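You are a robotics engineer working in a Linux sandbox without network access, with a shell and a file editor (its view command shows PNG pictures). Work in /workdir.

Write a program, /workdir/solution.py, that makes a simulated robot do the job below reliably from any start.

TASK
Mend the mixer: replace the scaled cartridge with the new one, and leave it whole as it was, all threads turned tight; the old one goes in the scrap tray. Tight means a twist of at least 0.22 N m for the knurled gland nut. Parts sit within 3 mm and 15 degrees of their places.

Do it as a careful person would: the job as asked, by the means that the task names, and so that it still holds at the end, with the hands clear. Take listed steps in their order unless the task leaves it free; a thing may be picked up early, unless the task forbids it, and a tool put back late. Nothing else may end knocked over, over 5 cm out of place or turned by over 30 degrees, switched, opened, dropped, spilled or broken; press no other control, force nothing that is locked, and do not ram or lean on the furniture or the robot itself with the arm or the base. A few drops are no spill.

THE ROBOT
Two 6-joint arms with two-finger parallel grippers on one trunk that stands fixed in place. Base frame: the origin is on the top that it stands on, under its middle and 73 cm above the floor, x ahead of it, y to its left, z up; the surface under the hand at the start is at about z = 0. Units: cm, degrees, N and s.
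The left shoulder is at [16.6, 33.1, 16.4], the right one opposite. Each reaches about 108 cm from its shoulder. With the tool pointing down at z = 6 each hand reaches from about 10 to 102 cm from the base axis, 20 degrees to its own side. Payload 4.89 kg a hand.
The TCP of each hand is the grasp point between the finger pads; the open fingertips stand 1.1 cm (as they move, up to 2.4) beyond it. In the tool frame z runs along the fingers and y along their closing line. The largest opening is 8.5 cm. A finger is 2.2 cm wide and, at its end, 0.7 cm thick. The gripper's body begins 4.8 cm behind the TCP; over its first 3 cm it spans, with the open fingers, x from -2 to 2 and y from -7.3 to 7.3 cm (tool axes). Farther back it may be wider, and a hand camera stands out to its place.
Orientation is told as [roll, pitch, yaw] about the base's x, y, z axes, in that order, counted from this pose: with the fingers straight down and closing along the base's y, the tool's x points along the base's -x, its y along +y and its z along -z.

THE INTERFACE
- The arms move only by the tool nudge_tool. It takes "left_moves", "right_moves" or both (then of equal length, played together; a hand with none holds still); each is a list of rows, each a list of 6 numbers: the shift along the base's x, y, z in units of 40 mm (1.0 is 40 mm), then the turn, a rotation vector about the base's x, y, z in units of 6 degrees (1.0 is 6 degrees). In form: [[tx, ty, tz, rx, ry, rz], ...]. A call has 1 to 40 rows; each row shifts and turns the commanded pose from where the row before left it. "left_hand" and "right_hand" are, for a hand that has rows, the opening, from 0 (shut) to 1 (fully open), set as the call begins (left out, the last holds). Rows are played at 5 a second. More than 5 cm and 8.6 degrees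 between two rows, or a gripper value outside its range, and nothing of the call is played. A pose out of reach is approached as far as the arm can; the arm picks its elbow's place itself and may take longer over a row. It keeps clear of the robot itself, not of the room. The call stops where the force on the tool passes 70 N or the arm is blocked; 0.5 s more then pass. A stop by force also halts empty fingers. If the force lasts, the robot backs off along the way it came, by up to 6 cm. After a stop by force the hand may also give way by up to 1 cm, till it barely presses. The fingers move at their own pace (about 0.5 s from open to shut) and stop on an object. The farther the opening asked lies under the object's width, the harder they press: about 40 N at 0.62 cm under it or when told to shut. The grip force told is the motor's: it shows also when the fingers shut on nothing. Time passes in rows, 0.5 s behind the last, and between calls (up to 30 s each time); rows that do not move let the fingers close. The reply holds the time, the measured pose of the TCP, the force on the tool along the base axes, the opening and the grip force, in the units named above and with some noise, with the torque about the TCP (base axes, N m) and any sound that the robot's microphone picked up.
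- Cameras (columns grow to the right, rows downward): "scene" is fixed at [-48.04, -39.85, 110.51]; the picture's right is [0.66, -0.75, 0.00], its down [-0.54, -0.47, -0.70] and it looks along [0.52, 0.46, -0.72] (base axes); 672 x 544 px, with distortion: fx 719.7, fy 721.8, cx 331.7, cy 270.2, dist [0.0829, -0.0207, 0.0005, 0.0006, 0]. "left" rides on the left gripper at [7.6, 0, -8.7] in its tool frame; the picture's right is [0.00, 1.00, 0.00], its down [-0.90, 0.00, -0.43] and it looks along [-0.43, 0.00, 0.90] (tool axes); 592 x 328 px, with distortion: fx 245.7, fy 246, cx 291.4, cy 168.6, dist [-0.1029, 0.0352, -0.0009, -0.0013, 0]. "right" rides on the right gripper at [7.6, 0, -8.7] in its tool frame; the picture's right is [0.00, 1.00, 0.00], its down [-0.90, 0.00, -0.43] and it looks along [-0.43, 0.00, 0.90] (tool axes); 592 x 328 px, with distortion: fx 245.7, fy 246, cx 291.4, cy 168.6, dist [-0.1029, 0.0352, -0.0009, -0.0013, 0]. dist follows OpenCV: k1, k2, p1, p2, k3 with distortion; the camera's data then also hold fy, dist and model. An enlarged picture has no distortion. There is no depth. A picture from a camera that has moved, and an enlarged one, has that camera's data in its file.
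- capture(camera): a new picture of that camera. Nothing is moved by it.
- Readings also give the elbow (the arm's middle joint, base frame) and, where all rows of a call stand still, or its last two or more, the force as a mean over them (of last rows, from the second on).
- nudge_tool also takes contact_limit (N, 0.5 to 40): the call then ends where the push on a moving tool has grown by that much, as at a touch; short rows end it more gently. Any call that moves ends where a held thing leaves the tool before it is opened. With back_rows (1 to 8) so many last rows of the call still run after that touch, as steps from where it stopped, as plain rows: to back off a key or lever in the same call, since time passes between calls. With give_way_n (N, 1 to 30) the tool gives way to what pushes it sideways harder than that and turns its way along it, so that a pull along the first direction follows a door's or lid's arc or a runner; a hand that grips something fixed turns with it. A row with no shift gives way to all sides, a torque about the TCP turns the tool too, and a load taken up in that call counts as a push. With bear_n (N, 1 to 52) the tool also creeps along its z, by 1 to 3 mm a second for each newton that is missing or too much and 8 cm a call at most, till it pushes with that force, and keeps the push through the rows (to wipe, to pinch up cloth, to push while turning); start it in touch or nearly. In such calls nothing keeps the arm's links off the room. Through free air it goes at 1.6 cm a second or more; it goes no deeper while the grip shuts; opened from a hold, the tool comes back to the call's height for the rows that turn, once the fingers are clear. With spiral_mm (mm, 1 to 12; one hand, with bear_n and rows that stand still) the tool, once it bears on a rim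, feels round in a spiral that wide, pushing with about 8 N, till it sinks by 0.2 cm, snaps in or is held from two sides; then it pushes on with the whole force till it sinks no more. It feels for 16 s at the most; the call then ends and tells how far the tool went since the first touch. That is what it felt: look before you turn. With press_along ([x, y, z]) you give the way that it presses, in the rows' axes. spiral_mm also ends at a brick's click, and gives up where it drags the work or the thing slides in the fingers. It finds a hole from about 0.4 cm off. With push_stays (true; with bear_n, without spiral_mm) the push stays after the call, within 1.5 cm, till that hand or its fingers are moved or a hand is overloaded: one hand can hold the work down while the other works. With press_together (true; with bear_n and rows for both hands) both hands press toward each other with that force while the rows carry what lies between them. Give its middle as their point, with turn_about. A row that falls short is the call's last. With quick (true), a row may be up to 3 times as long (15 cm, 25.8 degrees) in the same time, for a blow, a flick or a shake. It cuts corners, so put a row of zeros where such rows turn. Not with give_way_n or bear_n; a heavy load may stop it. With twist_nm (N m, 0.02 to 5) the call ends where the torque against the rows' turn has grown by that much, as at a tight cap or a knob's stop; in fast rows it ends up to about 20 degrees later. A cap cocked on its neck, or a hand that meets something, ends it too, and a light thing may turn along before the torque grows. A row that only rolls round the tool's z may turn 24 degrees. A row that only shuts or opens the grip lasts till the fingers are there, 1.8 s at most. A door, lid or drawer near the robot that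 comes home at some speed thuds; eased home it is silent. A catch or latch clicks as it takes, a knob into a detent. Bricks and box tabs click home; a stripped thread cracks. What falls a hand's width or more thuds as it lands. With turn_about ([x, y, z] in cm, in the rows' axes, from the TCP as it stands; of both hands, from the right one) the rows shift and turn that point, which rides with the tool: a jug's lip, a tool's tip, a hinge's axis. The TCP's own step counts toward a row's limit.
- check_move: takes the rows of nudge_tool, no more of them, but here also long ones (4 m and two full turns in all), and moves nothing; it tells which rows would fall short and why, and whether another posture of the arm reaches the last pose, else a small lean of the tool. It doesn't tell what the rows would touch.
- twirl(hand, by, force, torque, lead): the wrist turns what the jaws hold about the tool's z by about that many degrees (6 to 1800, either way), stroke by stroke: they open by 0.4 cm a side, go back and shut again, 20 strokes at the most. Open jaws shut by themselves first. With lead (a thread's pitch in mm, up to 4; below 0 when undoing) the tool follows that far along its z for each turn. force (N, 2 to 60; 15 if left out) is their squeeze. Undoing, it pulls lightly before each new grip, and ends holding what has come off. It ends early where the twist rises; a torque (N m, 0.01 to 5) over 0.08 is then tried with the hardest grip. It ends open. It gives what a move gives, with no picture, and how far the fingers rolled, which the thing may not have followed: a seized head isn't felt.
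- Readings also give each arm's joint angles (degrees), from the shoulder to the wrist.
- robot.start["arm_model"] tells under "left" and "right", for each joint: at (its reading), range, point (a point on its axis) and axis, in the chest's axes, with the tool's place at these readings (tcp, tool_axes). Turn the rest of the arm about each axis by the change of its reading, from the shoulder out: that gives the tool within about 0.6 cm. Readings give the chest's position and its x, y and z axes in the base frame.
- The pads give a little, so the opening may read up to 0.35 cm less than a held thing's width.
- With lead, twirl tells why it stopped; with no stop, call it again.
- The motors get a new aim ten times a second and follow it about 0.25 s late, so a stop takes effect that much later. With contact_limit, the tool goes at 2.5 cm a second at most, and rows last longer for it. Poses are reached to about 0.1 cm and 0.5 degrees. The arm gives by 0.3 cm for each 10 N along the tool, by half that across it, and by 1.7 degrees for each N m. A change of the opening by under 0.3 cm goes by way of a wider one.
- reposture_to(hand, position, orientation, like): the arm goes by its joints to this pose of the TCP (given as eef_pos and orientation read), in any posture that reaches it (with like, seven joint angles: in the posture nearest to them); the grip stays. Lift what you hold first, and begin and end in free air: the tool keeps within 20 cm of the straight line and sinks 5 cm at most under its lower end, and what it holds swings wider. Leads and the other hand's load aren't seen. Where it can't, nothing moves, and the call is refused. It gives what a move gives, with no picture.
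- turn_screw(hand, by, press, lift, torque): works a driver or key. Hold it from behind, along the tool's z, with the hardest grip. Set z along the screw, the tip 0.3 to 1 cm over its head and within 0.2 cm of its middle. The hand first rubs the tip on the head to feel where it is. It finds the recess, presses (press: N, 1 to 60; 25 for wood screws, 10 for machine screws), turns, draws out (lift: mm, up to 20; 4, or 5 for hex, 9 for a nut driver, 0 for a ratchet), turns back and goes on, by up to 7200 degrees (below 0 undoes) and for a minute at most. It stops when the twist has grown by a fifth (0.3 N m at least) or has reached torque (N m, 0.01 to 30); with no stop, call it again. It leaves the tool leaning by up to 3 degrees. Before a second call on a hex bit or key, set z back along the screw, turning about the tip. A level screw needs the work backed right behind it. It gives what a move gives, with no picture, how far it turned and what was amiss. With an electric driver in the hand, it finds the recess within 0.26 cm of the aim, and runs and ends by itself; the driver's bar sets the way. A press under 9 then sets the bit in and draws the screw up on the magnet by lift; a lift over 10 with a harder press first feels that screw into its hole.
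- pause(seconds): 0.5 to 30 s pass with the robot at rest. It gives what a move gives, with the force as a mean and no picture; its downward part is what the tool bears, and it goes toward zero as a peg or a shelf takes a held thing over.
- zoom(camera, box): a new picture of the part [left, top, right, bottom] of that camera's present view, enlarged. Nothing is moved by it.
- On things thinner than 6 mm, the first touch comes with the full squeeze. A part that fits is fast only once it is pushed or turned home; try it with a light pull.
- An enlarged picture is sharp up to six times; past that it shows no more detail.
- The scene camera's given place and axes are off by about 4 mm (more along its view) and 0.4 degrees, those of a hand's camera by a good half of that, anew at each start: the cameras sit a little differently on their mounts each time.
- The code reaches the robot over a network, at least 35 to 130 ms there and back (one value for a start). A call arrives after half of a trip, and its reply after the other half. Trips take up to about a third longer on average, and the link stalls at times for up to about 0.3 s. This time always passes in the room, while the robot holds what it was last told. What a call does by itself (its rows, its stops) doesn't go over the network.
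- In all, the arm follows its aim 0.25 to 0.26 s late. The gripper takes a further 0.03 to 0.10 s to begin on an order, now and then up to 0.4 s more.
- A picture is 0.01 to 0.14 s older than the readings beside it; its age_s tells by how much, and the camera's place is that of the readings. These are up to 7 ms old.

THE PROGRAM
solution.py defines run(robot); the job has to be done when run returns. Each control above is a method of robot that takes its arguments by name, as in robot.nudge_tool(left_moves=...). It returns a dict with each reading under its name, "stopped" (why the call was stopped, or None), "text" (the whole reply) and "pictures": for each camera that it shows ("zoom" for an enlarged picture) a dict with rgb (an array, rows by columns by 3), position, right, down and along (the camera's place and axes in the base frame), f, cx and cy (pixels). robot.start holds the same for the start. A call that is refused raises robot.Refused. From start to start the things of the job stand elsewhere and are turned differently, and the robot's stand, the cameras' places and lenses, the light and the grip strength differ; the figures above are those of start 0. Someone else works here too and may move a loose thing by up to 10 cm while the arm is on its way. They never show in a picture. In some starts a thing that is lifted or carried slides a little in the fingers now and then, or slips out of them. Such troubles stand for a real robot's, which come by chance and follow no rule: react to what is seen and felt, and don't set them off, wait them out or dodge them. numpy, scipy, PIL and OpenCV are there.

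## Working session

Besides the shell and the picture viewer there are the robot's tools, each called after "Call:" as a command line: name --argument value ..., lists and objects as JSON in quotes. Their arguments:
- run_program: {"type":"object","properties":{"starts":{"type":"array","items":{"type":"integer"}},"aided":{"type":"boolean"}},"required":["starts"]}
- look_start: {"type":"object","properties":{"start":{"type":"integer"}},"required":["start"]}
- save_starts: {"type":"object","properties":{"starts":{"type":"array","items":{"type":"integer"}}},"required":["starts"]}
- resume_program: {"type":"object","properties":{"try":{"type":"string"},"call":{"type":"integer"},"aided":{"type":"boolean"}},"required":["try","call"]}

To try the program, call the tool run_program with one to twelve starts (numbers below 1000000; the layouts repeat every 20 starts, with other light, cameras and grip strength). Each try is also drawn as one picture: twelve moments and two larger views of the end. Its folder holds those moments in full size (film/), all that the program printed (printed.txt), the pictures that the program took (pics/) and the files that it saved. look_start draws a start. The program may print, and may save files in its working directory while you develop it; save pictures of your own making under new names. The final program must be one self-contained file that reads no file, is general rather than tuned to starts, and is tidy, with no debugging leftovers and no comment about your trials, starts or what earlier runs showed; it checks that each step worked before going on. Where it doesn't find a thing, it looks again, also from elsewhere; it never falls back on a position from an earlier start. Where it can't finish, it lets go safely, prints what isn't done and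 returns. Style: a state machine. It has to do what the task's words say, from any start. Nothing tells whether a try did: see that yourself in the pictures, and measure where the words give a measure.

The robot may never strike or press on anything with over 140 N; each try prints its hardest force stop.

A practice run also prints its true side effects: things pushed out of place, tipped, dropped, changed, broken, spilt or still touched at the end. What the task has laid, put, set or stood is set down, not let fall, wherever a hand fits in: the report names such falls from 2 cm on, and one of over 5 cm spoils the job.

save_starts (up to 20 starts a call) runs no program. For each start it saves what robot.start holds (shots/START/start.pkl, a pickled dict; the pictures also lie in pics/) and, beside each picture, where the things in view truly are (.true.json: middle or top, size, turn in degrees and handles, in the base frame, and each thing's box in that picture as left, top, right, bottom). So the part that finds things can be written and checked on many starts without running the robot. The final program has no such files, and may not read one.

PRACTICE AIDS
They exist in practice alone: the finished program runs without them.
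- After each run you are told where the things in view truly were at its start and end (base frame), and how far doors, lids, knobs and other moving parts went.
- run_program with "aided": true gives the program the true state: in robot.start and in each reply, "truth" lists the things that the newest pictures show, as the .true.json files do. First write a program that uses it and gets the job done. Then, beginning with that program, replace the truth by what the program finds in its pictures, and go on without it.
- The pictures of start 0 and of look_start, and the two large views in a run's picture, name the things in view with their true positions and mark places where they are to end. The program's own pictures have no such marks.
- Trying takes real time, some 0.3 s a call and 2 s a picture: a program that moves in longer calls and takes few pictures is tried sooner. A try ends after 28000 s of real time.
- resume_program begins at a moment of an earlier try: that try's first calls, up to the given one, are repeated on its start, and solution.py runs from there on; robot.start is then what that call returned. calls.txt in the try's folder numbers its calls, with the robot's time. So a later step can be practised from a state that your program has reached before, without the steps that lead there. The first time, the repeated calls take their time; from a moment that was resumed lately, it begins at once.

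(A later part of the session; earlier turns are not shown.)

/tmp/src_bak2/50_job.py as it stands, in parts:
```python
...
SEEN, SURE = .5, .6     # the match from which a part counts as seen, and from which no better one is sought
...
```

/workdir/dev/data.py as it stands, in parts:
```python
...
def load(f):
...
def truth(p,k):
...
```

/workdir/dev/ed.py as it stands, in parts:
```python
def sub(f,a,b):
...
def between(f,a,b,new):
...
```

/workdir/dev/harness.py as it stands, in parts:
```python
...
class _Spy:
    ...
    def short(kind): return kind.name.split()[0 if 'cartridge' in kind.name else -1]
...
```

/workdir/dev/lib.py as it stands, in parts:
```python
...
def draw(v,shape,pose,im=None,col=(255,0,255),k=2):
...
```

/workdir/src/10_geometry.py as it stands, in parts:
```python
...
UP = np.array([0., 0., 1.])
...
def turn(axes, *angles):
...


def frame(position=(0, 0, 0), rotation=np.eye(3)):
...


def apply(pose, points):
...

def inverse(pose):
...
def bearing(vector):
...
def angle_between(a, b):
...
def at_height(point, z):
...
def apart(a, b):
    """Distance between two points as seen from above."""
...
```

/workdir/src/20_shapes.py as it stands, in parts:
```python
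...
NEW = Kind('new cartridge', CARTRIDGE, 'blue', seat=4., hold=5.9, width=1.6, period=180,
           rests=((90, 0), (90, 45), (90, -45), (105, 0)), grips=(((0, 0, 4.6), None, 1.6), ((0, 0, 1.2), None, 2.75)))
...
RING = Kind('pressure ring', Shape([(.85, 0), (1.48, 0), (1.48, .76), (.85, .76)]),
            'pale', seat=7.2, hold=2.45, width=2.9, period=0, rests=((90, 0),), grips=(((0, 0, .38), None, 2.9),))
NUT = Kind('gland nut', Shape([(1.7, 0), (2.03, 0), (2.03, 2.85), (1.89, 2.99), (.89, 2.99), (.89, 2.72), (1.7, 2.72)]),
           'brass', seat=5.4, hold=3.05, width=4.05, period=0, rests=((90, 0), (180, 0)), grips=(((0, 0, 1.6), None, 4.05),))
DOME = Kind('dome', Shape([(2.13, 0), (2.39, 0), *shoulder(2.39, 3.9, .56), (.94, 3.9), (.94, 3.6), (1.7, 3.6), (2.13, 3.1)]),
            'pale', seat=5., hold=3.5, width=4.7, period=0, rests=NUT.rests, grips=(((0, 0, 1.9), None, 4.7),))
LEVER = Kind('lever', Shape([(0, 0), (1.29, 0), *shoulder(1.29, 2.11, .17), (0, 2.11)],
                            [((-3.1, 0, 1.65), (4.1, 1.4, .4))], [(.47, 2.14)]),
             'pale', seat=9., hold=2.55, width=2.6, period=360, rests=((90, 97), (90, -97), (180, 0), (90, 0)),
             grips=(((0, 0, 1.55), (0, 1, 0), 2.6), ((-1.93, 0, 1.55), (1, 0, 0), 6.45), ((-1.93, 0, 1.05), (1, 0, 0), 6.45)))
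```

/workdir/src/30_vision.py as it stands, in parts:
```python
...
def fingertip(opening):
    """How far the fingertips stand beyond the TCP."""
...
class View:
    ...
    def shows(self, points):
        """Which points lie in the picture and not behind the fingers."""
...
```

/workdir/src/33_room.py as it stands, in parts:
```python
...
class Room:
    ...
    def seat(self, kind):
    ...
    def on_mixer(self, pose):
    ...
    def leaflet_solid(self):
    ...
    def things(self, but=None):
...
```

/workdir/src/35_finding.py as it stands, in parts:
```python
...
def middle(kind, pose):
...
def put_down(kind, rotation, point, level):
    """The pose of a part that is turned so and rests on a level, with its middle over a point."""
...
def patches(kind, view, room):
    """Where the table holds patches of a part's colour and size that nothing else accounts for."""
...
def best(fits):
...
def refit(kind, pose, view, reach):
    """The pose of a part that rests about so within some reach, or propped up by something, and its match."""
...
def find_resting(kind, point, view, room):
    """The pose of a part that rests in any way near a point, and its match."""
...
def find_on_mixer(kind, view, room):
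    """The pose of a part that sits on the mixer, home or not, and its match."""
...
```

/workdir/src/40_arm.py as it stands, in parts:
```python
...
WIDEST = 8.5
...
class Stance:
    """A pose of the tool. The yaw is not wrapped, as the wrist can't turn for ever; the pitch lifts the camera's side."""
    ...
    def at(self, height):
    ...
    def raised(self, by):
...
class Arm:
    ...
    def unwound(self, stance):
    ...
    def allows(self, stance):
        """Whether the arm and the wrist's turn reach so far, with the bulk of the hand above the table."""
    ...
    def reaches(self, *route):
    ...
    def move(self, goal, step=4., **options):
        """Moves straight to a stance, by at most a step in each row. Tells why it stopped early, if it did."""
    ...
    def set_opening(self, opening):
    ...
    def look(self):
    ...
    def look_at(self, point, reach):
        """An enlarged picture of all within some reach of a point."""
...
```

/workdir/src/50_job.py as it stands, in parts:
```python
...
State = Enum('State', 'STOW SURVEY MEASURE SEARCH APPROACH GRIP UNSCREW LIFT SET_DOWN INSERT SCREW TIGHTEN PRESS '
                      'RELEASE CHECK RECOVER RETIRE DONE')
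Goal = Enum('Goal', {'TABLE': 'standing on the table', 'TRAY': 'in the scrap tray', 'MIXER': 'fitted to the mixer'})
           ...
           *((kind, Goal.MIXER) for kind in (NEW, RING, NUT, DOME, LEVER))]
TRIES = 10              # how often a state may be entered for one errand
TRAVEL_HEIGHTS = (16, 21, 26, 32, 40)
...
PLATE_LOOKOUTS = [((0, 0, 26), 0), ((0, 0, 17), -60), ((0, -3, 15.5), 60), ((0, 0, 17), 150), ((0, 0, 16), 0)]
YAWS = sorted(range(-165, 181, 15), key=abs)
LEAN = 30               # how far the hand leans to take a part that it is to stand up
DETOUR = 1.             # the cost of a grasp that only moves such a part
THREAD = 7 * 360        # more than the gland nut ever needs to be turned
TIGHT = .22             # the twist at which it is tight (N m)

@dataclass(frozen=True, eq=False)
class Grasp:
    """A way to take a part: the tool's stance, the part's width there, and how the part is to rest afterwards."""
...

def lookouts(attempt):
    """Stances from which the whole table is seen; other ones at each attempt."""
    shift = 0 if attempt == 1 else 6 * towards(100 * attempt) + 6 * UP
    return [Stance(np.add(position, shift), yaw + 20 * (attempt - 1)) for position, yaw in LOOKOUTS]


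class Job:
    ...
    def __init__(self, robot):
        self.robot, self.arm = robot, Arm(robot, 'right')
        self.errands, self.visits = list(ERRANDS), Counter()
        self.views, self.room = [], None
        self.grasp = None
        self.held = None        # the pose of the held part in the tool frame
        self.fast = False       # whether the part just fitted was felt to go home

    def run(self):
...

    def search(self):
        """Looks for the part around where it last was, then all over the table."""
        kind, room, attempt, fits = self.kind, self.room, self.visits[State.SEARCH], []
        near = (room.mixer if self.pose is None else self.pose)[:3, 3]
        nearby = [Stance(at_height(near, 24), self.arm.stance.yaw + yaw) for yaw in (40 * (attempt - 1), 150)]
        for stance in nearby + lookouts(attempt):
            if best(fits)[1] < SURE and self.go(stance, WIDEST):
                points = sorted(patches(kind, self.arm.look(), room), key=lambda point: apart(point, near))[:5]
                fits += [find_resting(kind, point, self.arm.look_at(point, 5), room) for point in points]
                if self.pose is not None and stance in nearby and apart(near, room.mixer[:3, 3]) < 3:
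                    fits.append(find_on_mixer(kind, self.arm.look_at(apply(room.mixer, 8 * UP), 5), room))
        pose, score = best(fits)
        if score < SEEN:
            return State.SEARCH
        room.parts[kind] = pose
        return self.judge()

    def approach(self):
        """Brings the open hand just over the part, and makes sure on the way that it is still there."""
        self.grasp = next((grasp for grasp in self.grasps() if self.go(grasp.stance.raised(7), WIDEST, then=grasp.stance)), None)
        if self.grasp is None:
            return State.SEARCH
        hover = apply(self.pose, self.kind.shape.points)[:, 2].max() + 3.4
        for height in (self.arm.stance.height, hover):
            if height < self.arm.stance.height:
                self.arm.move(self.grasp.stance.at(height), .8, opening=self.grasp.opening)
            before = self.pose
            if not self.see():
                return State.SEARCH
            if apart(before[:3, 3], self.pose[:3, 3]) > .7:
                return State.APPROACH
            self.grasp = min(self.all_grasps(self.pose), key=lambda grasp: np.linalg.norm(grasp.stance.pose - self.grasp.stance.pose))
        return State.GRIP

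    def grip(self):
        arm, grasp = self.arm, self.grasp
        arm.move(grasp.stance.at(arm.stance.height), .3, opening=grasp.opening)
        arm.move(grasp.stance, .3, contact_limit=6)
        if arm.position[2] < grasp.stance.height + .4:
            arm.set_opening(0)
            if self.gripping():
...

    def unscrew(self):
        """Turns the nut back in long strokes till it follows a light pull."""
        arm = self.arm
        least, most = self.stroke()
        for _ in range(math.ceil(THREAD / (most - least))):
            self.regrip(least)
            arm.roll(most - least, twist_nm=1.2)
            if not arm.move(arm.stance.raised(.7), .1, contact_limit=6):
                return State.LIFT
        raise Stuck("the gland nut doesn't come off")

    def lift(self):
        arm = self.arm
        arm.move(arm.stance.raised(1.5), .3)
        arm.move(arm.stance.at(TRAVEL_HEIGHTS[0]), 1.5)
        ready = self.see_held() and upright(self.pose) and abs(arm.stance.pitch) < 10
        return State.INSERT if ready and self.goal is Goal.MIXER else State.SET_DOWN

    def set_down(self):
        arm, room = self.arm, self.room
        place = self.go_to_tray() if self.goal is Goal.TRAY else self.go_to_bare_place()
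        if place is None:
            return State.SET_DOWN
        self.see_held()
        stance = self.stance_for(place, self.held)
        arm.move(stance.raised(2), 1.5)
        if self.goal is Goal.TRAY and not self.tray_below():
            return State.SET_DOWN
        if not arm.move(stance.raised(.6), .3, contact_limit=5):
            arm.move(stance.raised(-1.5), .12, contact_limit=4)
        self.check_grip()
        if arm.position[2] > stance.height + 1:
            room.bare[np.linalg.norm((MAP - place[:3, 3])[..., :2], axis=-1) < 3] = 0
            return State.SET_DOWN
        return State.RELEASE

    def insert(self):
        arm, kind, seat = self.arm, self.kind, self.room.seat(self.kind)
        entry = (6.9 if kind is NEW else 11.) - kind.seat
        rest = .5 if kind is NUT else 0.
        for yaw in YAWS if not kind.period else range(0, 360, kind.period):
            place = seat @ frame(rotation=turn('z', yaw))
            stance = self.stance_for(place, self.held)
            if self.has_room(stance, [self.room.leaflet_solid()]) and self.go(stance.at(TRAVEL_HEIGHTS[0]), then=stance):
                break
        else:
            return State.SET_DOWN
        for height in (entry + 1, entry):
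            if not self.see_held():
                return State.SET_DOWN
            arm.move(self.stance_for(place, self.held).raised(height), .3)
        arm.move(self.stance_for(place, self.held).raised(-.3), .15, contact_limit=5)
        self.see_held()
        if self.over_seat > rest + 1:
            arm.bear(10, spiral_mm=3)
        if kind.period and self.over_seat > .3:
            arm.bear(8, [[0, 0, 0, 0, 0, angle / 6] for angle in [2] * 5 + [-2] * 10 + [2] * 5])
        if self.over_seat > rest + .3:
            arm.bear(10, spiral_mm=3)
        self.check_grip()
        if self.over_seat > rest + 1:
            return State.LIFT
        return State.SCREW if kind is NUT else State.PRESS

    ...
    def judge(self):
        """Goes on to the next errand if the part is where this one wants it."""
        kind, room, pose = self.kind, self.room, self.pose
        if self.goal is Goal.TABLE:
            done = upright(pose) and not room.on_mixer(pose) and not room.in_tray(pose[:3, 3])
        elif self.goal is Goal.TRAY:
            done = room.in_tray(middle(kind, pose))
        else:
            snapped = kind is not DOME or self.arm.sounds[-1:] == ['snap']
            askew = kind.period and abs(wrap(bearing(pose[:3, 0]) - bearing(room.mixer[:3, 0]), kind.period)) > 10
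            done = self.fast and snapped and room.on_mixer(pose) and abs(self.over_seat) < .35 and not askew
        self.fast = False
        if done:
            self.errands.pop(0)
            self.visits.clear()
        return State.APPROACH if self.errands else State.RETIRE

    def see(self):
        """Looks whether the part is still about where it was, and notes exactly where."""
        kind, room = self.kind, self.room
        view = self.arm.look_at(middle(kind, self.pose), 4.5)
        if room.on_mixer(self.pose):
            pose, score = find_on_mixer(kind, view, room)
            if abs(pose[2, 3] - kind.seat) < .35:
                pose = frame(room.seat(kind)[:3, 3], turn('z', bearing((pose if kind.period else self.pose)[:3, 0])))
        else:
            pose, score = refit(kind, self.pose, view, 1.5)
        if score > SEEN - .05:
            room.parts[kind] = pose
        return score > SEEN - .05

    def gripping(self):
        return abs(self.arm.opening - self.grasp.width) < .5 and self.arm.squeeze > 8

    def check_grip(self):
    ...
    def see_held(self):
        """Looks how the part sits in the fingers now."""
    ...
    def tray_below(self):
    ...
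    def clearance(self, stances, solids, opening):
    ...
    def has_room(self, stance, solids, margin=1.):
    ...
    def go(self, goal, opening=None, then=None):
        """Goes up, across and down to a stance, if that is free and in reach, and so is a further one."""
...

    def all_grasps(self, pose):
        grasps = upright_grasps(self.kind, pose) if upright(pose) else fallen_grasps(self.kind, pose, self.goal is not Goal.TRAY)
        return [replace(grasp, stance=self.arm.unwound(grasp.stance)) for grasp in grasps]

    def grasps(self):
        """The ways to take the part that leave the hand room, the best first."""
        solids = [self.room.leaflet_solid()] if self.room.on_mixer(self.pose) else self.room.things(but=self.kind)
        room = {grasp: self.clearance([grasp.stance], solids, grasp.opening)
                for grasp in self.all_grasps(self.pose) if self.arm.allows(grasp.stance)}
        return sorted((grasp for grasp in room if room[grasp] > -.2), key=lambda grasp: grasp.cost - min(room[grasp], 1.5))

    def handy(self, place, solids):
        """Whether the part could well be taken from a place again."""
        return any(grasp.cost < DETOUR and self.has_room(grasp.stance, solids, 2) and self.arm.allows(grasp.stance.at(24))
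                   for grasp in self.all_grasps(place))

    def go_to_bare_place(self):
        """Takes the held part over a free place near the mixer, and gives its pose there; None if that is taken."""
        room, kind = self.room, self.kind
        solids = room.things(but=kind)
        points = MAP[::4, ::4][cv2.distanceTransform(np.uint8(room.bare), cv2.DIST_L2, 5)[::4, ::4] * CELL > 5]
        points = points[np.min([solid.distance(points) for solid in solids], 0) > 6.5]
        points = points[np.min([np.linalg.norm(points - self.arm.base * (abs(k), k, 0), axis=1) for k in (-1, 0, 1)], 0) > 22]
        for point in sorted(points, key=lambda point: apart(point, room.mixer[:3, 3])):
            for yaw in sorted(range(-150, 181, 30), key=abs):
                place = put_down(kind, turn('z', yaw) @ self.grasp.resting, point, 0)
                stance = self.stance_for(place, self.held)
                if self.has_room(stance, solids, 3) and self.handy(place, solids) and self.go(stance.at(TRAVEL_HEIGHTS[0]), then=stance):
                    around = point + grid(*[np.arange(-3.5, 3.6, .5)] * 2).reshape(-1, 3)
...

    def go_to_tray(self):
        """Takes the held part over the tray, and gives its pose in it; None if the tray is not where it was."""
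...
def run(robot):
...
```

```bash
cd /workdir; sed -n 418,510p src/50_job.py; cat dev/build.sh dev/harness.py dev/drop.py dev/ed.py dev/lib.py; cat dev/t5.py
```

```text
        points = points[np.min([np.linalg.norm(points - self.arm.base * (abs(k), k, 0), axis=1) for k in (-1, 0, 1)], 0) > 22]
        for point in sorted(points, key=lambda point: apart(point, room.mixer[:3, 3])):
            for yaw in sorted(range(-150, 181, 30), key=abs):
                place = put_down(kind, turn('z', yaw) @ self.grasp.resting, point, 0)
                stance = self.stance_for(place, self.held)
                if self.has_room(stance, solids, 3) and self.handy(place, solids) and self.go(stance.at(TRAVEL_HEIGHTS[0]), then=stance):
                    around = point + grid(*[np.arange(-3.5, 3.6, .5)] * 2).reshape(-1, 3)
                    if self.all_coloured(self.arm.look(), 'table', around):
                        return place
                    room.bare[np.linalg.norm(MAP - point, axis=-1) < 3] = 0
                    return None
        raise Stuck('there is no free place on the table')

    def go_to_tray(self):
        """Takes the held part over the tray, and gives its pose in it; None if the tray is not where it was."""
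        room, kind = self.room, self.kind
        for yaw in YAWS:
            place = put_down(kind, turn('z', yaw) @ self.grasp.resting, room.tray[:3, 3], TRAY_FLOOR)
            stance = self.stance_for(place, self.held)
            if self.has_room(stance, room.things(but=kind), .3) and self.go(stance.at(22), then=stance):
                break
        tray = find_tray([self.arm.look()])
        for stance in lookouts(self.visits[State.SET_DOWN]):
            if tray is None and self.go(stance):
                tray = find_tray([self.arm.look()])
        if tray is not None:
            moved, room.tray = apart(tray[:3, 3], room.tray[:3, 3]), tray
            if moved < 1.5 and apart(self.pose[:3, 3], place[:3, 3]) < 1.5:
                return place

    def stroke(self):
        """The least and the greatest yaw between which the hand can turn freely on the mixer."""
        arm, room = self.arm, self.room
        low = Stance(at_height(room.mixer[:3, 3], NUT.seat + NUT.hold))
        solids = [room.leaflet_solid()] + [Solid(pose, kind.shape.points) for kind, pose in room.parts.items() if not room.on_mixer(pose)]
        yaws = arm.heading(low) + np.arange(-160, 161, 20)
        runs = itertools.groupby(yaws, lambda yaw: self.has_room(low.turned_to(yaw), solids, 0))
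        longest = max((list(run) for free, run in runs if free), key=len, default=[])
        if len(longest) < 5:
            raise Stuck('there is no room to turn the gland nut')
        return longest[0], longest[-1]

    def regrip(self, yaw):
        """Takes the nut anew, at another yaw."""
        arm = self.arm
        foot = self.room.seat(NUT)[:3, 3] + .2 * UP
        arm.set_opening(self.grasp.opening)
        arm.roll(yaw - arm.stance.yaw)
        arm.move(Stance(foot + NUT.hold * UP, yaw), .3)
        arm.set_opening(0)
        self.check_grip()
        self.held = inverse(arm.pose) @ frame(foot, turn('z', yaw) @ self.grasp.resting)


def upright_grasps(kind, pose):
    """From straight above; the lever only with its arm between the fingers."""
    yaws = [bearing(pose[:3, 0]) + yaw for yaw in (0, 15, -15, 180)] if kind is LEVER else YAWS
    return [Grasp(Stance(pose[:3, 3] + kind.hold * UP, yaw), kind.width, turn('z', bearing(pose[:3, 0]) - yaw), .01 * rank)
            for rank, yaw in enumerate(yaws)]


def fallen_grasps(kind, pose, to_stand):
    """Leaning grasps that stand a part up, or lay it on its side if it is upside down; plain ones that only move it."""
    point, width = kind.waist
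    tilt, yaws = angle_between(pose[:3, 2], UP), [bearing(pose[:3, 2]) + 180]
    if kind is RING:        # too low for a hand that leans far: it is set down aslant, and settles by itself
        tilt, yaws = 2 * LEAN, [yaws[0], yaws[0] + 180]
    elif tilt > 135:
        point = at_height(point, kind.shape.high[2] / 2)
        tilt, yaws = 90, [bearing(pose[:3, 0]) + yaw for yaw in (90, -90)] if kind is LEVER else YAWS
    ways = [(yaw, -LEAN, tilt, 0.) for yaw in yaws if to_stand]
    ways += [(yaw + flip, 0, 0, DETOUR * to_stand) for yaw in yaws for flip in (0, 180)]
    grasps = []
    for rank, (yaw, pitch, swing, cost) in enumerate(ways):
        resting = turn('YZ', swing, -yaw) @ pose[:3, :3]
        depth = min(grip_depth(kind, pose[:3, :3], point, pitch), grip_depth(kind, resting, point, pitch + swing))
        position = apply(Stance(apply(pose, point), yaw, pitch).pose, (depth - fingertip(width)) * UP)
        grasps.append(Grasp(Stance(position, yaw, pitch), width, resting, cost + .001 * rank))
    return grasps


def grip_depth(kind, rotation, point, pitch):
    """How far fingers with that pitch can reach past a point of a resting part and still clear the table."""
    height = apply(put_down(kind, rotation, np.zeros(3), 0), point)[2]
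    return min((height - .1 - 1.1 * abs(math.sin(math.radians(pitch)))) / math.cos(math.radians(pitch)), 1.2)


def run(robot):
    Job(robot).run()
#!/bin/bash
# build.sh [final | dev | drop FILE]
cd /workdir
cat src/*.py > solution.py
if [ "$1" = drop ]; then cat $2 >> solution.py; fi
if [ "$1" != final ]; then cat dev/harness.py >> solution.py; fi
python3 -c "import ast;ast.parse(open('solution.py').read())" && python3 -m pyflakes solution.py 2>/dev/null; wc -l solution.py


# ---- development harness (not part of the final program) ----
import pickle as _pk, time as _tm, builtins as _bi, traceback as _tb
_DROP = globals().get('_DROP')
class _Spy:
    def __init__(s, robot):
        s._r = robot; s.start = robot.start; s.Refused = robot.Refused; s.n = 0; s.cost = {}; s.tag = ''; s.log = open('log.txt', 'w'); s.last = robot.start; s.truth = {}; s.hook = None
    def say(s, *a, loud=False):
        s.log.write('## ' + ' '.join(map(str, a)) + '\n'); s.log.flush()
        if loud: _bi.print('[%d]' % s.n, *a)
    def __getattr__(s, name):
        f = getattr(s._r, name)
        def g(**k):
            if s.hook: k = s.hook(name, k) or k
            t0 = _tm.time(); r = f(**k); s.n += 1; dt = _tm.time() - t0
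            key = name + ('' if name != 'check_move' or 'every row' in r['text'] else '_no'); s.cost[key] = s.cost.get(key, 0) + 1
            if 'right_eef_pos' in r: s.last = r
            kk = {a.replace('right_', ''): (len(b) if 'moves' in a else (round(float(b), 2) if isinstance(b, float) else b)) for a, b in k.items()}
            h = 'left' if 'left_moves' in k and 'right_moves' not in k else 'right'
            if r.get('pictures'):
                s.truth = {t['name']: t for t in r.get('truth') or [] if 'centre' in t}
                for key, p in r['pictures'].items():
                    q = dict(p); q['rgb'] = cv2.imencode('.png', p['rgb'])[1]
                    q['state'] = {a: b for a, b in s.last.items() if a not in ('pictures', 'text', 'arm_model', 'truth')}
                    q['truth'] = r.get('truth'); q['camera'] = k.get('camera'); q['tag'] = s.tag
                    j = s.job; q['mount'] = j.arm.camera.mount; q['table'] = j.arm.camera.table; q['held'] = j.held
                    if j.room: q['room'] = dict(mixer=j.room.mixer, tray=j.room.tray, leaflet=j.room.leaflet, bare=np.uint8(j.room.bare), parts={a.name: b for a, b in j.room.parts.items()})
                    _pk.dump(q, open('%03d_%s.pkl' % (s.n, s.tag), 'wb'))
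                s.log.write('%d %s %s\n' % (s.n, name, s.tag))
            elif name == 'check_move':
                if 'every row' not in r['text']: s.log.write('   check %s\n' % r['text'][:160].replace('\n', ' '))
            else:
                extra = [l for l in r['text'].split('\n') if not l.startswith(('t:', 'left_', 'right_', 'chest', 'right joints', 'left joints'))]
                s.log.write('%d %s %s t=%s p=%s o=%s F=%s T=%s w=%s gf=%s %s\n' % (s.n, name[:5], str(kk).replace("'", ''), r['t'], r[h+'_eef_pos'], r[h+'_orientation'], r[h+'_contact_force'], r[h+'_ft_torque'][2], r[h+'_width'], r[h+'_gripper_force'],
                    ' | '.join(extra).replace("the force on the tool changed by as much as was asked; the commanded pose now lies on the row's line, as far along as the tool got", 'CONTACT')))
            s.log.flush()
            return r
        return g
def run(robot):
    spy = _Spy(robot); G = globals(); np.set_printoptions(precision=2, suppress=True, linewidth=200)
    G['print'] = lambda *a: spy.say(*a, loud=True)
    job = spy.job = Job(spy); trail = []
    def short(kind): return kind.name.split()[0 if 'cartridge' in kind.name else -1]
    def state_hook(name):
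        f = getattr(job, name)
        def g():
            k = short(job.kind) + '-' + job.goal.name[:3].lower() if job.errands else ''
            spy.tag = name + '_' + k; n = job.visits[State[name.upper()]]
            spy.say(name.upper(), k, n, 't', spy.last['t'])
            if n > 1 or name in ('recover',) or (name == 'search' and k != 'new-tab'): trail.append('%s:%s#%d' % (name[:4], k, spy.n) if name in ('recover', 'search') or n > 3 else name[:2])
            return f()
        setattr(job, name, g)
    for st in State:
        if st.name != 'DONE': state_hook(st.name.lower())
    def describe(kind, pose):
        if pose is None: return 'None'
        text = 'foot %s tilt %.0f yaw %.0f' % (pose[:3, 3], angle_between(pose[:3, 2], UP), bearing(pose[:3, 0]))
        for name, t in spy.truth.items():
            if short(kind) in name:
                c = apply(pose, (kind.shape.low + kind.shape.high) / 2)
                text += ' | err %s tilt %s dyaw %.0f' % (c - t['centre'], t['tilt'], wrap(bearing(pose[:3, 0]) - t['yaw'] - 90, kind.period or 1))
        return text
    def fit_hook(name):
        f = G[name]
        def g(kind, *a, **k):
            G['_depth'] += 1; t0 = _tm.process_time()
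            try: r = f(kind, *a, **k)
            finally: G['_depth'] -= 1
            if not G['_depth']: spy.say('  ', name, short(kind), '%.2f' % r[1], describe(kind, r[0]), '(%.1fs)' % (_tm.process_time() - t0))
            return r
        G[name] = g
    G['_depth'] = 0
    for name in ('refit', 'find_resting', 'find_on_mixer', 'find_in_hand'): fit_hook(name)
    cal = G['calibrate']
    def _cal(s, m):
        r = cal(s, m); spy.say('   calibrate', len(s), r[2], r[1][:3, 3], '%.1f' % bearing(r[1][:3, 0])); return r
    G['calibrate'] = _cal
    mt = job.arm.mean_twist
    def _mt():
        r = mt(); spy.say('   twist %.2f' % r); return r
    job.arm.mean_twist = _mt
    if _DROP: _DROP(spy, job, short)
    t0 = _tm.time()
    try: job.run()
    except Exception: spy.say(_tb.format_exc()[-900:], loud=True)
    finally: spy.say('t', spy.last['t'], 'real', round(_tm.time() - t0), 'extra:', ' '.join(trail), loud=True); spy.say(spy.cost)


def _DROP(spy, job, short):
    import random
    arm = job.arm; nudge = arm._nudge; done = set(); rnd = random.SystemRandom(); left = [None]
    def dropping(rows, opening=None, **k):
        key = (job.kind.name, job.goal) if job.errands else None
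        if job.held is None: left[0] = None
        elif spy.tag.startswith('lift') and key not in done:
            done.add(key); left[0] = rnd.randrange(5, 36) if rnd.random() < _P else None
        if left[0] is not None and opening is None and 'bear_n' not in k and 'twist_nm' not in k:
            if left[0] < len(rows):
                i, left[0] = left[0], None
                if i and (stop := nudge(rows[:i], **k)): return stop
                nudge(rows[i:i + 2], arm.opening + 1); arm._aim_here()
                spy.say('FORCED DROP', short(job.kind), arm.position, spy.tag); raise Slipped
            left[0] -= len(rows)
        return nudge(rows, opening, **k)
    arm._nudge = dropping
_P = .4
def sub(f,a,b):
    f='/workdir/src/'+f; s=open(f).read(); assert s.count(a)==1,(f,s.count(a),a); open(f,'w').write(s.replace(a,b))
def between(f,a,b,new):
    f='/workdir/src/'+f; s=open(f).read(); assert s.count(a)==1,(f,s.count(a),a); i=s.index(a); j=s.index(b,i+len(a)) if b else len(s); open(f,'w').write(s[:i]+new+s[j:])
import sys,glob; sys.path.insert(0,'/workdir/dev')
from data import *
for _f in sorted(glob.glob('/workdir/src/[1-5]*.py')): exec(compile(open(_f).read(),_f,'exec'))
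np.set_printoptions(precision=2,suppress=True,linewidth=200)
K=dict(new=NEW,scaled=OLD,ring=RING,nut=NUT,dome=DOME,lever=LEVER)
def toolof(p):
    st=p['state']; return frame(st['right_eef_pos'],turn('xyz',*st['right_orientation'])@np.diag([-1.,1,-1]))
def view(f):
    p=load(f); v=View(p,Camera(p['mount'],p['table']),toolof(p),p['state']['right_width']); v.p=p
    v.key=p['tag'].split('_')[-1].split('-')[0]; v.kind=K.get(v.key)
    if 'room' in p:
        r=p['room']; v.room=Room(np.float32(r['bare']),r['mixer'],r['tray'],r['leaflet']); v.room.parts={k:r['parts'][k.name] for k in K.values() if k.name in r['parts']}
    return v
def draw(v,shape,pose,im=None,col=(255,0,255),k=2):
    if im is None: im=cv2.resize(v.rgb,None,fx=k,fy=k,interpolation=cv2.INTER_CUBIC)
    k=im.shape[1]/v.rgb.shape[1]
    for u in v.outline(shape,pose)[1]: cv2.circle(im,tuple(np.int32(((u+.5)*k-.5)*16)),14,col,-1,cv2.LINE_AA,4)
    return im
def crop(v,im,pose,half=3.5,z=1.5):
    k=im.shape[1]/v.rgb.shape[1]; c=apply(pose,(0,0,z)); u=v.project(c)*k; r=int(half*v.scale(c)*k)
    return cv2.getRectSubPix(im,(2*r,2*r),tuple(map(float,u)))
from lib import *
import time
for f,pose0,s0,err0 in pickle.load(open('fits.pkl','rb')):
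    if err0<1.2 and 'new' in f: continue
    if s0<.47: continue
    v=view(f); pt=middle(v.kind,pose0)
    pose,s=find_resting(v.kind,pt,v,v.room); t=truth(v.p,v.key)
    if pose is None: print(short(f)[4:],'%.2f err %.1f -> none'%(s0,err0)); continue
    c=apply(pose,(v.kind.shape.low+v.kind.shape.high)/2); err=np.linalg.norm(c-t['centre']) if t else 99
    print(short(f)[4:],'%.2f err %.1f -> %.2f err %.1f tilt %.0f'%(s0,err0,s,err,angle_between(pose[:3,2],UP)))
```

```bash
cd /workdir; cp -r src /tmp/src_bak3; cat > src/45_grasps.py <<'EOF'
# ---------------------------------------------------------------- grasps

YAWS = sorted(range(-165, 181, 15), key=abs)
LEAN = 30               # how far the hand may lean to the side of its camera
DETOUR = 1.             # the cost of a grasp that only moves a part to a better place


@dataclass(frozen=True, eq=False)
class Grasp:
    """A way to take a part."""
    stance: Stance
    width: float
    resting: np.ndarray     # how the part is turned when it is set down, for a hand without yaw
    cost: float
    direct: bool = False    # whether it holds the part as is needed to fit it

    @property
    def opening(self):
        return min(self.width + 2, WIDEST)

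    def distance(self, other):
        """How unlike another grasp it is; 20 degrees count as much as 1 cm."""
        a, b = self.stance, other.stance
        return (np.linalg.norm(a.position - b.position) + math.hypot(a.yaw - b.yaw, a.pitch - b.pitch) / 20
                + abs(self.width - other.width) + abs(self.cost - other.cost))


def upright(pose):
    return pose[2, 2] > .97


def direct_grasps(kind, pose):
    """From straight above; the lever only with its arm between the fingers."""
    facing = bearing(pose[:3, 0])
    for rank, yaw in enumerate(np.add(facing, (0, 15, -15, 180)) if kind is LEVER else YAWS):
        yield Grasp(Stance(apply(pose, kind.hold * UP), yaw), kind.width, turn('z', facing - yaw), .01 * rank, direct=True)


def pinches(kind, pose):
    """Where fingers that close along a level line hold a part: the point between them, the hand's yaw and the width."""
    axis, length = pose[:3, 2], kind.shape.high[2]
    for point, line, width in (*kind.grips, (length / 2 * UP, UP, length)):
        if line is None:
            yaws = [bearing(axis)] if abs(axis[2]) < .97 else range(0, 180, 30)
        else:
            line = pose[:3, :3] @ line
            yaws = [bearing(line) + 90] if abs(line[2]) < .3 else []
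        yield from ((point, yaw + flip, width) for yaw in yaws for flip in (0, 180))


def righting(kind, rotation):
    """The swing about y that stands a part up, or lays it on its side if it is upside down; 0 if there is none."""
    x, y, z = rotation[:, 2]
    swing = math.degrees(math.atan2(-x, z))
    if upright(rotation) or abs(y) > .3:
        return 0
    if abs(swing) > 135:
        return 0 if kind is LEVER and abs(rotation[1, 0]) < .9 else (swing - 90) % 360
    # The ring is too low for a hand that leans far: it is set down aslant, and settles by itself.
    return min(swing, 2 * LEAN) if kind is RING else swing


def grip_depth(kind, rotation, point, pitch):
    """How far fingers with that pitch can reach past a point of a resting part and still clear the table."""
    height = apply(put_down(kind, rotation, np.zeros(3), 0), point)[2]
    return min((height - .1 - 1.1 * abs(math.sin(math.radians(pitch)))) / math.cos(math.radians(pitch)), 1.2)


def other_grasps(kind, pose):
    """Those that help a fallen part to its feet, and those that only move a part."""
    for rank, (point, yaw, width) in enumerate(pinches(kind, pose)):
        rotation = turn('z', -yaw) @ pose[:3, :3]
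        ways = [(0, 0, DETOUR), (LEAN, 0, 1.2 * DETOUR), (-LEAN, 0, 1.2 * DETOUR)]
        if swing := righting(kind, rotation):
            ways.append((np.clip(-swing, -LEAN, 45), swing, 0))
        for pitch, swing, cost in ways:
            resting = turn('y', swing) @ rotation
            depth = min(grip_depth(kind, rotation, point, pitch), grip_depth(kind, resting, point, pitch + swing))
            if depth > .2 and -LEAN <= pitch + swing < 80:
                position = apply(Stance(apply(pose, point), yaw, pitch).pose, (depth - fingertip(width)) * UP)
                yield Grasp(Stance(position, yaw, pitch), width, resting, cost + .01 * rank)


EOF
cat > /tmp/e.py <<'EOF'
import sys; sys.path.insert(0,'/workdir/dev')
from ed import *
F='50_job.py'
sub(F,"""YAWS = sorted(range(-165, 181, 15), key=abs)
LEAN = 30               # how far the hand leans to take a part that it is to stand up
DETOUR = 1.             # the cost of a grasp that only moves such a part
""","")
sub(F,"TRIES = 10 ","TRIES = 14 ")
between(F,"@dataclass(frozen=True, eq=False)\nclass Grasp","def lookouts","")
between(F,"def upright_grasps","def run(robot)","")
sub(F,"""        self.grasp = None
        self.held""","""        self.grasp, self.missed = None, []
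        self.held""")
between(F,"    def search(self):","    def unscrew",'''    def search(self):
        """Looks for the part around where it last was, then all over the table."""
        kind, room, attempt, fits = self.kind, self.room, self.visits[State.SEARCH], []
        near, neck = (room.mixer if self.pose is None else self.pose)[:3, 3], apply(room.mixer, 8 * UP)
        nearby = [Stance(at_height(near, 24), self.arm.stance.yaw + yaw) for yaw in (40 * (attempt - 1), 150)]
        for stance in nearby + lookouts(attempt):
            if best(fits)[1] < SURE and self.go(stance, WIDEST):
                view = self.arm.look()
                points = sorted(patches(kind, view, room), key=lambda point: apart(point, near))[:5]
                fits += [find_resting(kind, point, self.arm.look_at(point, 5), room) for point in points]
                if self.pose is not None and best(fits)[1] < SURE and view.shows(neck):
                    fits.append(find_on_mixer(kind, self.arm.look_at(neck, 5), room))
        pose, score = best(fits)
        if score < SEEN:
            return State.SEARCH
        room.parts[kind] = pose
        return self.judge()

    def approach(self):
        """Brings the open hand just over the part, and makes sure on the way that it is still there."""
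        for self.grasp in self.grasps():
            if self.go(self.grasp.stance.raised(7), WIDEST, then=self.grasp.stance):
                break
        else:
            return State.SEARCH
        hover = apply(self.pose, self.kind.shape.points)[:, 2].max() + 3.4
        for height in (self.arm.stance.height, hover):
            if height < self.arm.stance.height:
                self.arm.move(self.grasp.stance.at(height), .8, opening=self.grasp.opening)
            if not self.see():
                return State.SEARCH
            grasps = [grasp for grasp in self.all_grasps(self.pose) if grasp.distance(self.grasp) < 1]
            if not grasps:
                return State.APPROACH
            self.grasp = min(grasps, key=self.grasp.distance)
        return State.GRIP

    def grip(self):
        arm, grasp = self.arm, self.grasp
        arm.move(grasp.stance.at(arm.stance.height), .3, opening=grasp.opening)
        arm.move(grasp.stance, .3, contact_limit=6)
        if arm.position[2] < grasp.stance.height + .4:
            arm.set_opening(0)
            if self.gripping():
                self.held = inverse(arm.pose) @ self.pose
                threaded = self.kind is NUT and grasp.direct and self.room.on_mixer(self.pose) and self.over_seat < 1.2
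                return State.UNSCREW if threaded else State.LIFT
            arm.set_opening(grasp.opening)
        self.missed.append(grasp)
        arm.move(arm.stance.raised(6), 1.)
        return State.SEARCH

''')
sub(F,"""        ready = self.see_held() and upright(self.pose) and abs(arm.stance.pitch) < 10
""","""        ready = self.see_held() and self.grasp.direct and angle_between(self.pose[:3, 2], UP) < 6
""")
sub(F,"""        place = self.go_to_tray() if self.goal is Goal.TRAY else self.go_to_bare_place()
""","""        scrapping = self.goal is Goal.TRAY and self.grasp.direct
        place = self.go_to_tray() if scrapping else self.go_to_bare_place()
""")
sub(F,"if self.goal is Goal.TRAY and not self.tray_below():","if scrapping and not self.tray_below():")
sub(F,"""            return State.SET_DOWN
        return State.RELEASE
""","""            return State.SET_DOWN
        self.held = inverse(arm.pose) @ place
        return State.RELEASE
""")
sub(F,"""        if self.over_seat > rest + 1:
            return State.LIFT
""","""        if self.over_seat > rest + 1:
            self.grasp = replace(self.grasp, direct=False)
            return State.LIFT
""")
sub(F,"""            self.visits.clear()
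""","""            self.visits.clear()
            self.missed.clear()
""")
between(F,"    def see(self):","    def gripping",'''    def see(self):
        """Looks whether the part is still about where it was, and notes exactly where."""
        kind, room, point = self.kind, self.room, middle(self.kind, self.pose)
        view = self.arm.look_at(point, 4.5)
        if room.on_mixer(self.pose):
            pose, score = find_on_mixer(kind, view, room)
            if abs(pose[2, 3] - kind.seat) < .35 and pose[2, 2] > .99:
                pose = frame(room.seat(kind)[:3, 3], turn('z', bearing((pose if kind.period else self.pose)[:3, 0])))
        else:
            pose, score = refit(kind, self.pose, view, 1.5)
            if score < SURE:
                pose, score = best([(pose, score), find_resting(kind, point, view, room)])
        if score > SEEN - .05:
            room.parts[kind] = pose
        return score > SEEN - .05

''')
between(F,"    def all_grasps(self, pose):","    def go_to_bare_place",'''    def all_grasps(self, pose):
        grasps = list(direct_grasps(self.kind, pose)) if upright(pose) else []
        if not grasps or not self.room.on_mixer(pose):
            grasps += other_grasps(self.kind, pose)
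        return [replace(grasp, stance=self.arm.unwound(grasp.stance)) for grasp in grasps]

    def grasps(self):
        """The ways to take the part that leave the hand room, the best first."""
        solids = [self.room.leaflet_solid()] if self.room.on_mixer(self.pose) else self.room.things(but=self.kind)
        costs = {}
        for grasp in self.all_grasps(self.pose):
            gap = self.clearance([grasp.stance], solids, grasp.opening)
            if gap > -.2 and self.arm.allows(grasp.stance):
                costs[grasp] = grasp.cost - min(gap, 1.5) + sum(grasp.distance(other) < 1.5 for other in self.missed)
        return sorted(costs, key=costs.get)

    def handy(self, place, solids):
        """Whether the part could well be taken from a place again."""
        stances = (grasp.stance for grasp in self.all_grasps(place) if grasp.cost < DETOUR)
        stances = (stance for stance in stances if self.has_room(stance, solids, 2) and self.arm.allows(stance.at(24)))
        return any(self.arm.reaches(stance.at(24), stance) for stance in itertools.islice(stances, 2))

''')
sub(F,"""                if self.has_room(stance, solids, 3) and self.handy(place, solids) and self.go(stance.at(TRAVEL_HEIGHTS[0]), then=stance):
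""","""                fit = self.has_room(stance, solids, 3) and self.handy(place, solids)
                if fit and self.go(stance.at(TRAVEL_HEIGHTS[0]), then=stance):
""")
EOF
python3 /tmp/e.py; dev/build.sh final; cat > dev/t7.py <<'EOF'
from lib import *
for kind in (NEW,RING,NUT,DOME,LEVER):
    for tilt,roll in ((0,0),(25,0),*kind.rests):
        pose=put_down(kind,turn('ZYZ',20,tilt,roll),np.array([40,0,0.]),0)
        g=list(other_grasps(kind,pose))
        t=[x for x in g if x.cost<1]
        print(kind.name,tilt,roll,len(g),[(round(x.stance.yaw),round(x.stance.pitch),x.width,round(angle_between(x.resting[:,2],UP))) for x in t][:4])
EOF
cd dev; python3 t7.py; time python3 t5.py
```

```text
1382 solution.py
new cartridge 0 0 72 []
new cartridge 25 0 16 [(20, 25, 1.6, 0), (200, -25, 1.6, 0), (20, 25, 2.75, 0), (200, -25, 2.75, 0)]
new cartridge 90 0 20 [(200, -30, 1.6, 0), (200, -30, 2.75, 0)]
new cartridge 90 45 20 [(200, -30, 1.6, 0), (200, -30, 2.75, 0)]
new cartridge 90 -45 20 [(200, -30, 1.6, 0), (200, -30, 2.75, 0)]
new cartridge 105 0 19 [(200, -30, 1.6, 0)]
pressure ring 0 0 12 []
pressure ring 25 0 8 [(20, 25, 2.9, 0), (200, -25, 2.9, 0)]
pressure ring 90 0 13 [(200, -30, 2.9, 30)]
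gland nut 0 0 36 []
gland nut 25 0 8 [(20, 25, 4.05, 0), (200, -25, 4.05, 0)]
gland nut 90 0 13 [(200, -30, 4.05, 0)]
gland nut 180 0 48 [(0, -30, 4.05, 90), (180, -30, 4.05, 90), (30, -30, 4.05, 90), (210, -30, 4.05, 90)]
dome 0 0 36 []
dome 25 0 8 [(20, 25, 4.7, 0), (200, -25, 4.7, 0)]
dome 90 0 13 [(200, -30, 4.7, 0)]
dome 180 0 48 [(0, -30, 4.7, 90), (180, -30, 4.7, 90), (30, -30, 4.7, 90), (210, -30, 4.7, 90)]
lever 0 0 18 []
lever 25 0 8 [(200, -25, 2.6, 0), (380, 25, 2.6, 0)]
lever 90 97 19 [(200, -30, 6.45, 0)]
lever 90 -97 19 [(200, -30, 6.45, 0)]
lever 180 0 12 [(-70, -30, 6.45, 90), (110, -30, 6.45, 90)]
lever 90 0 13 [(200, -30, 2.6, 0)]
1/065_search_lever-tab 0.87 err 0.2 -> 0.87 err 0.2 tilt 87
1/066_search_lever-tab 0.85 err 0.1 -> 0.85 err 0.1 tilt 88
1/1138_search_nut-tab 0.93 err 0.1 -> 0.93 err 0.1 tilt 90
1/1951_search_ring-tab 0.49 err 99.0 -> none
1/1967_search_ring-tab 0.57 err 99.0 -> none
10/071_search_lever-tab 0.56 err 22.4 -> none
10/072_search_lever-tab 0.56 err 0.2 -> 0.67 err 1.5 tilt 144
10/084_search_lever-tab 0.64 err 24.0 -> none
10/085_search_lever-tab 0.60 err 3.7 -> none
10/095_search_lever-tab 0.64 err 27.0 -> none
10/096_search_lever-tab 0.53 err 0.2 -> 0.60 err 0.1 tilt 11
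10/103_search_lever-tab 0.60 err 23.9 -> 0.46 err 23.6 tilt 77
10/104_search_lever-tab 0.51 err 46.0 -> none
10/105_search_lever-tab 0.72 err 31.3 -> none
10/117_search_lever-tab 0.72 err 0.2 -> 0.72 err 0.2 tilt 0
10/118_search_lever-tab 0.70 err 0.3 -> 0.70 err 0.3 tilt 0
10/119_search_lever-tab 0.56 err 19.9 -> none
10/141_search_dome-tab 0.76 err 0.1 -> 0.76 err 0.1 tilt 180
10/467_search_ring-mix 0.58 err 1.6 -> 0.78 err 0.2 tilt 90
10/523_search_ring-mix 0.62 err 1.7 -> 0.78 err 0.2 tilt 90
10/543_search_ring-mix 0.62 err 1.6 -> 0.79 err 0.2 tilt 90
10/603_search_ring-mix 0.58 err 1.8 -> 0.77 err 0.3 tilt 90
10/623_search_ring-mix 0.50 err 1.9 -> 0.71 err 0.3 tilt 90
10/642_search_ring-mix 0.52 err 11.6 -> none
10/663_search_ring-mix 0.53 err 1.6 -> 0.76 err 0.2 tilt 90
10/684_search_ring-mix 0.58 err 1.7 -> 0.76 err 0.3 tilt 90
10/704_search_ring-mix 0.56 err 1.8 -> 0.75 err 0.4 tilt 90
13/135_search_nut-tab 0.84 err 0.0 -> 0.84 err 0.0 tilt 0
13/473_search_dome-mix 0.85 err 0.1 -> 0.85 err 0.1 tilt 0
2/064_search_lever-tab 0.77 err 0.2 -> 0.77 err 0.2 tilt 180
2/080_search_lever-tab 0.84 err 0.1 -> 0.84 err 0.1 tilt 180
2/081_search_lever-tab 0.84 err 0.1 -> 0.84 err 0.1 tilt 180
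2/082_search_lever-tab 0.55 err 36.9 -> none
2/220_search_nut-tab 0.88 err 0.1 -> 0.88 err 0.1 tilt 0
2/241_search_ring-tab 0.91 err 0.1 -> 0.91 err 0.1 tilt 0
2/468_search_lever-mix 0.73 err 0.2 -> 0.73 err 0.2 tilt 89
4/138_search_nut-tab 0.85 err 0.0 -> 0.85 err 0.0 tilt 0
4/159_search_ring-tab 0.88 err 0.0 -> 0.88 err 0.0 tilt 0
4/181_search_scaled-tra 0.72 err 0.1 -> 0.71 err 0.1 tilt 89
4/392_search_dome-mix 0.86 err 0.1 -> 0.86 err 0.1 tilt 0
4/410_search_dome-mix 0.82 err 0.1 -> 0.82 err 0.1 tilt 0
4/428_search_dome-mix 0.75 err 0.1 -> 0.75 err 0.1 tilt 180
4/429_search_dome-mix 0.76 err 0.1 -> 0.76 err 0.1 tilt 180
4/1063_search_lever-mix 0.69 err 0.1 -> 0.72 err 1.2 tilt 10
6/065_search_lever-tab 0.64 err 2.6 -> 0.64 err 2.6 tilt 180
6/109_search_lever-tab 0.60 err 98.0 -> none
6/128_search_lever-tab 0.52 err 102.7 -> none
6/129_search_lever-tab 0.54 err 40.6 -> none
6/142_search_lever-tab 0.54 err 27.7 -> 0.55 err 29.8 tilt 95
6/151_search_lever-tab 0.52 err 25.2 -> 0.52 err 25.2 tilt 84
6/164_search_lever-tab 0.47 err 25.3 -> 0.46 err 25.3 tilt 76
6/174_search_lever-tab 0.55 err 94.6 -> none
6/194_search_lever-tab 0.64 err 99.1 -> none
6/210_search_lever-tab 0.56 err 37.4 -> none
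6/211_search_lever-tab 0.54 err 26.3 -> 0.57 err 25.8 tilt 119
6/230_search_lever-tab 0.50 err 39.7 -> none
6/231_search_lever-tab 0.55 err 42.3 -> none
6/232_search_lever-tab 0.51 err 44.1 -> none
6/233_search_lever-tab 0.56 err 47.8 -> none
6/249_search_lever-tab 0.51 err 97.0 -> none
9/088_search_dome-tab 0.62 err 0.1 -> 0.62 err 0.1 tilt 0
9/272_search_nut-mix 0.83 err 0.0 -> 0.83 err 0.0 tilt 0
real	3m5.373s
user	3m26.225s
sys	0m0.590s
```

```bash
cd /workdir; python3 - <<'EOF'
import sys; sys.path.insert(0,'/workdir/dev')
from ed import *
sub('50_job.py',"""            if score < SURE:
                pose, score = best([(pose""","""            if score < SURE or pose[2, 2] < .999:
                pose, score = best([(pose""")
EOF
cd dev; cat > t8.py <<'EOF'
from lib import *
ims=[]
for f,pose0,s0,err0 in pickle.load(open('fits.pkl','rb')):
    n=short(f)[4:]
    if not any(n.startswith(k) for k in ('4/1063','10/072','6/065','6/142','6/211','10/096')): continue
    v=view(f); pt=middle(v.kind,pose0)
    pose,s=find_resting(v.kind,pt,v,v.room); t=truth(v.p,v.key)
    print(n,s,t and (t['centre'],t['tilt'],t['size']))
    ims.append(draw(v,v.kind.shape,pose,k=1))
cv2.imwrite('/workdir/pics/a.png',np.vstack([np.hstack(ims[:3]),np.hstack(ims[3:6])])[...,::-1])
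EOF
python3 t8.py; cd ..; dev/build.sh drop dev/drop.py
```

```text
10/072_search_lever-tab 0.6693918592157542 ([8.5, 4.5, 1.1], 0, [2.6, 6.5, 2.1])
10/096_search_lever-tab 0.5962818282914033 ([8.5, 4.5, 1.1], 0, [2.6, 6.5, 2.1])
4/1063_search_lever-mix 0.7207914194304443 ([19.0, 12.7, 1.1], 0, [2.6, 6.5, 2.1])
6/065_search_lever-tab 0.6361236703551634 ([8.4, 34.7, 1.1], 180, [2.6, 6.5, 2.1])
6/142_search_lever-tab 0.5477990013272528 ([8.4, 34.7, 1.1], 180, [2.6, 6.5, 2.1])
6/211_search_lever-tab 0.5667950266325625 ([8.4, 34.7, 1.1], 180, [2.6, 6.5, 2.1])
1489 solution.py
```

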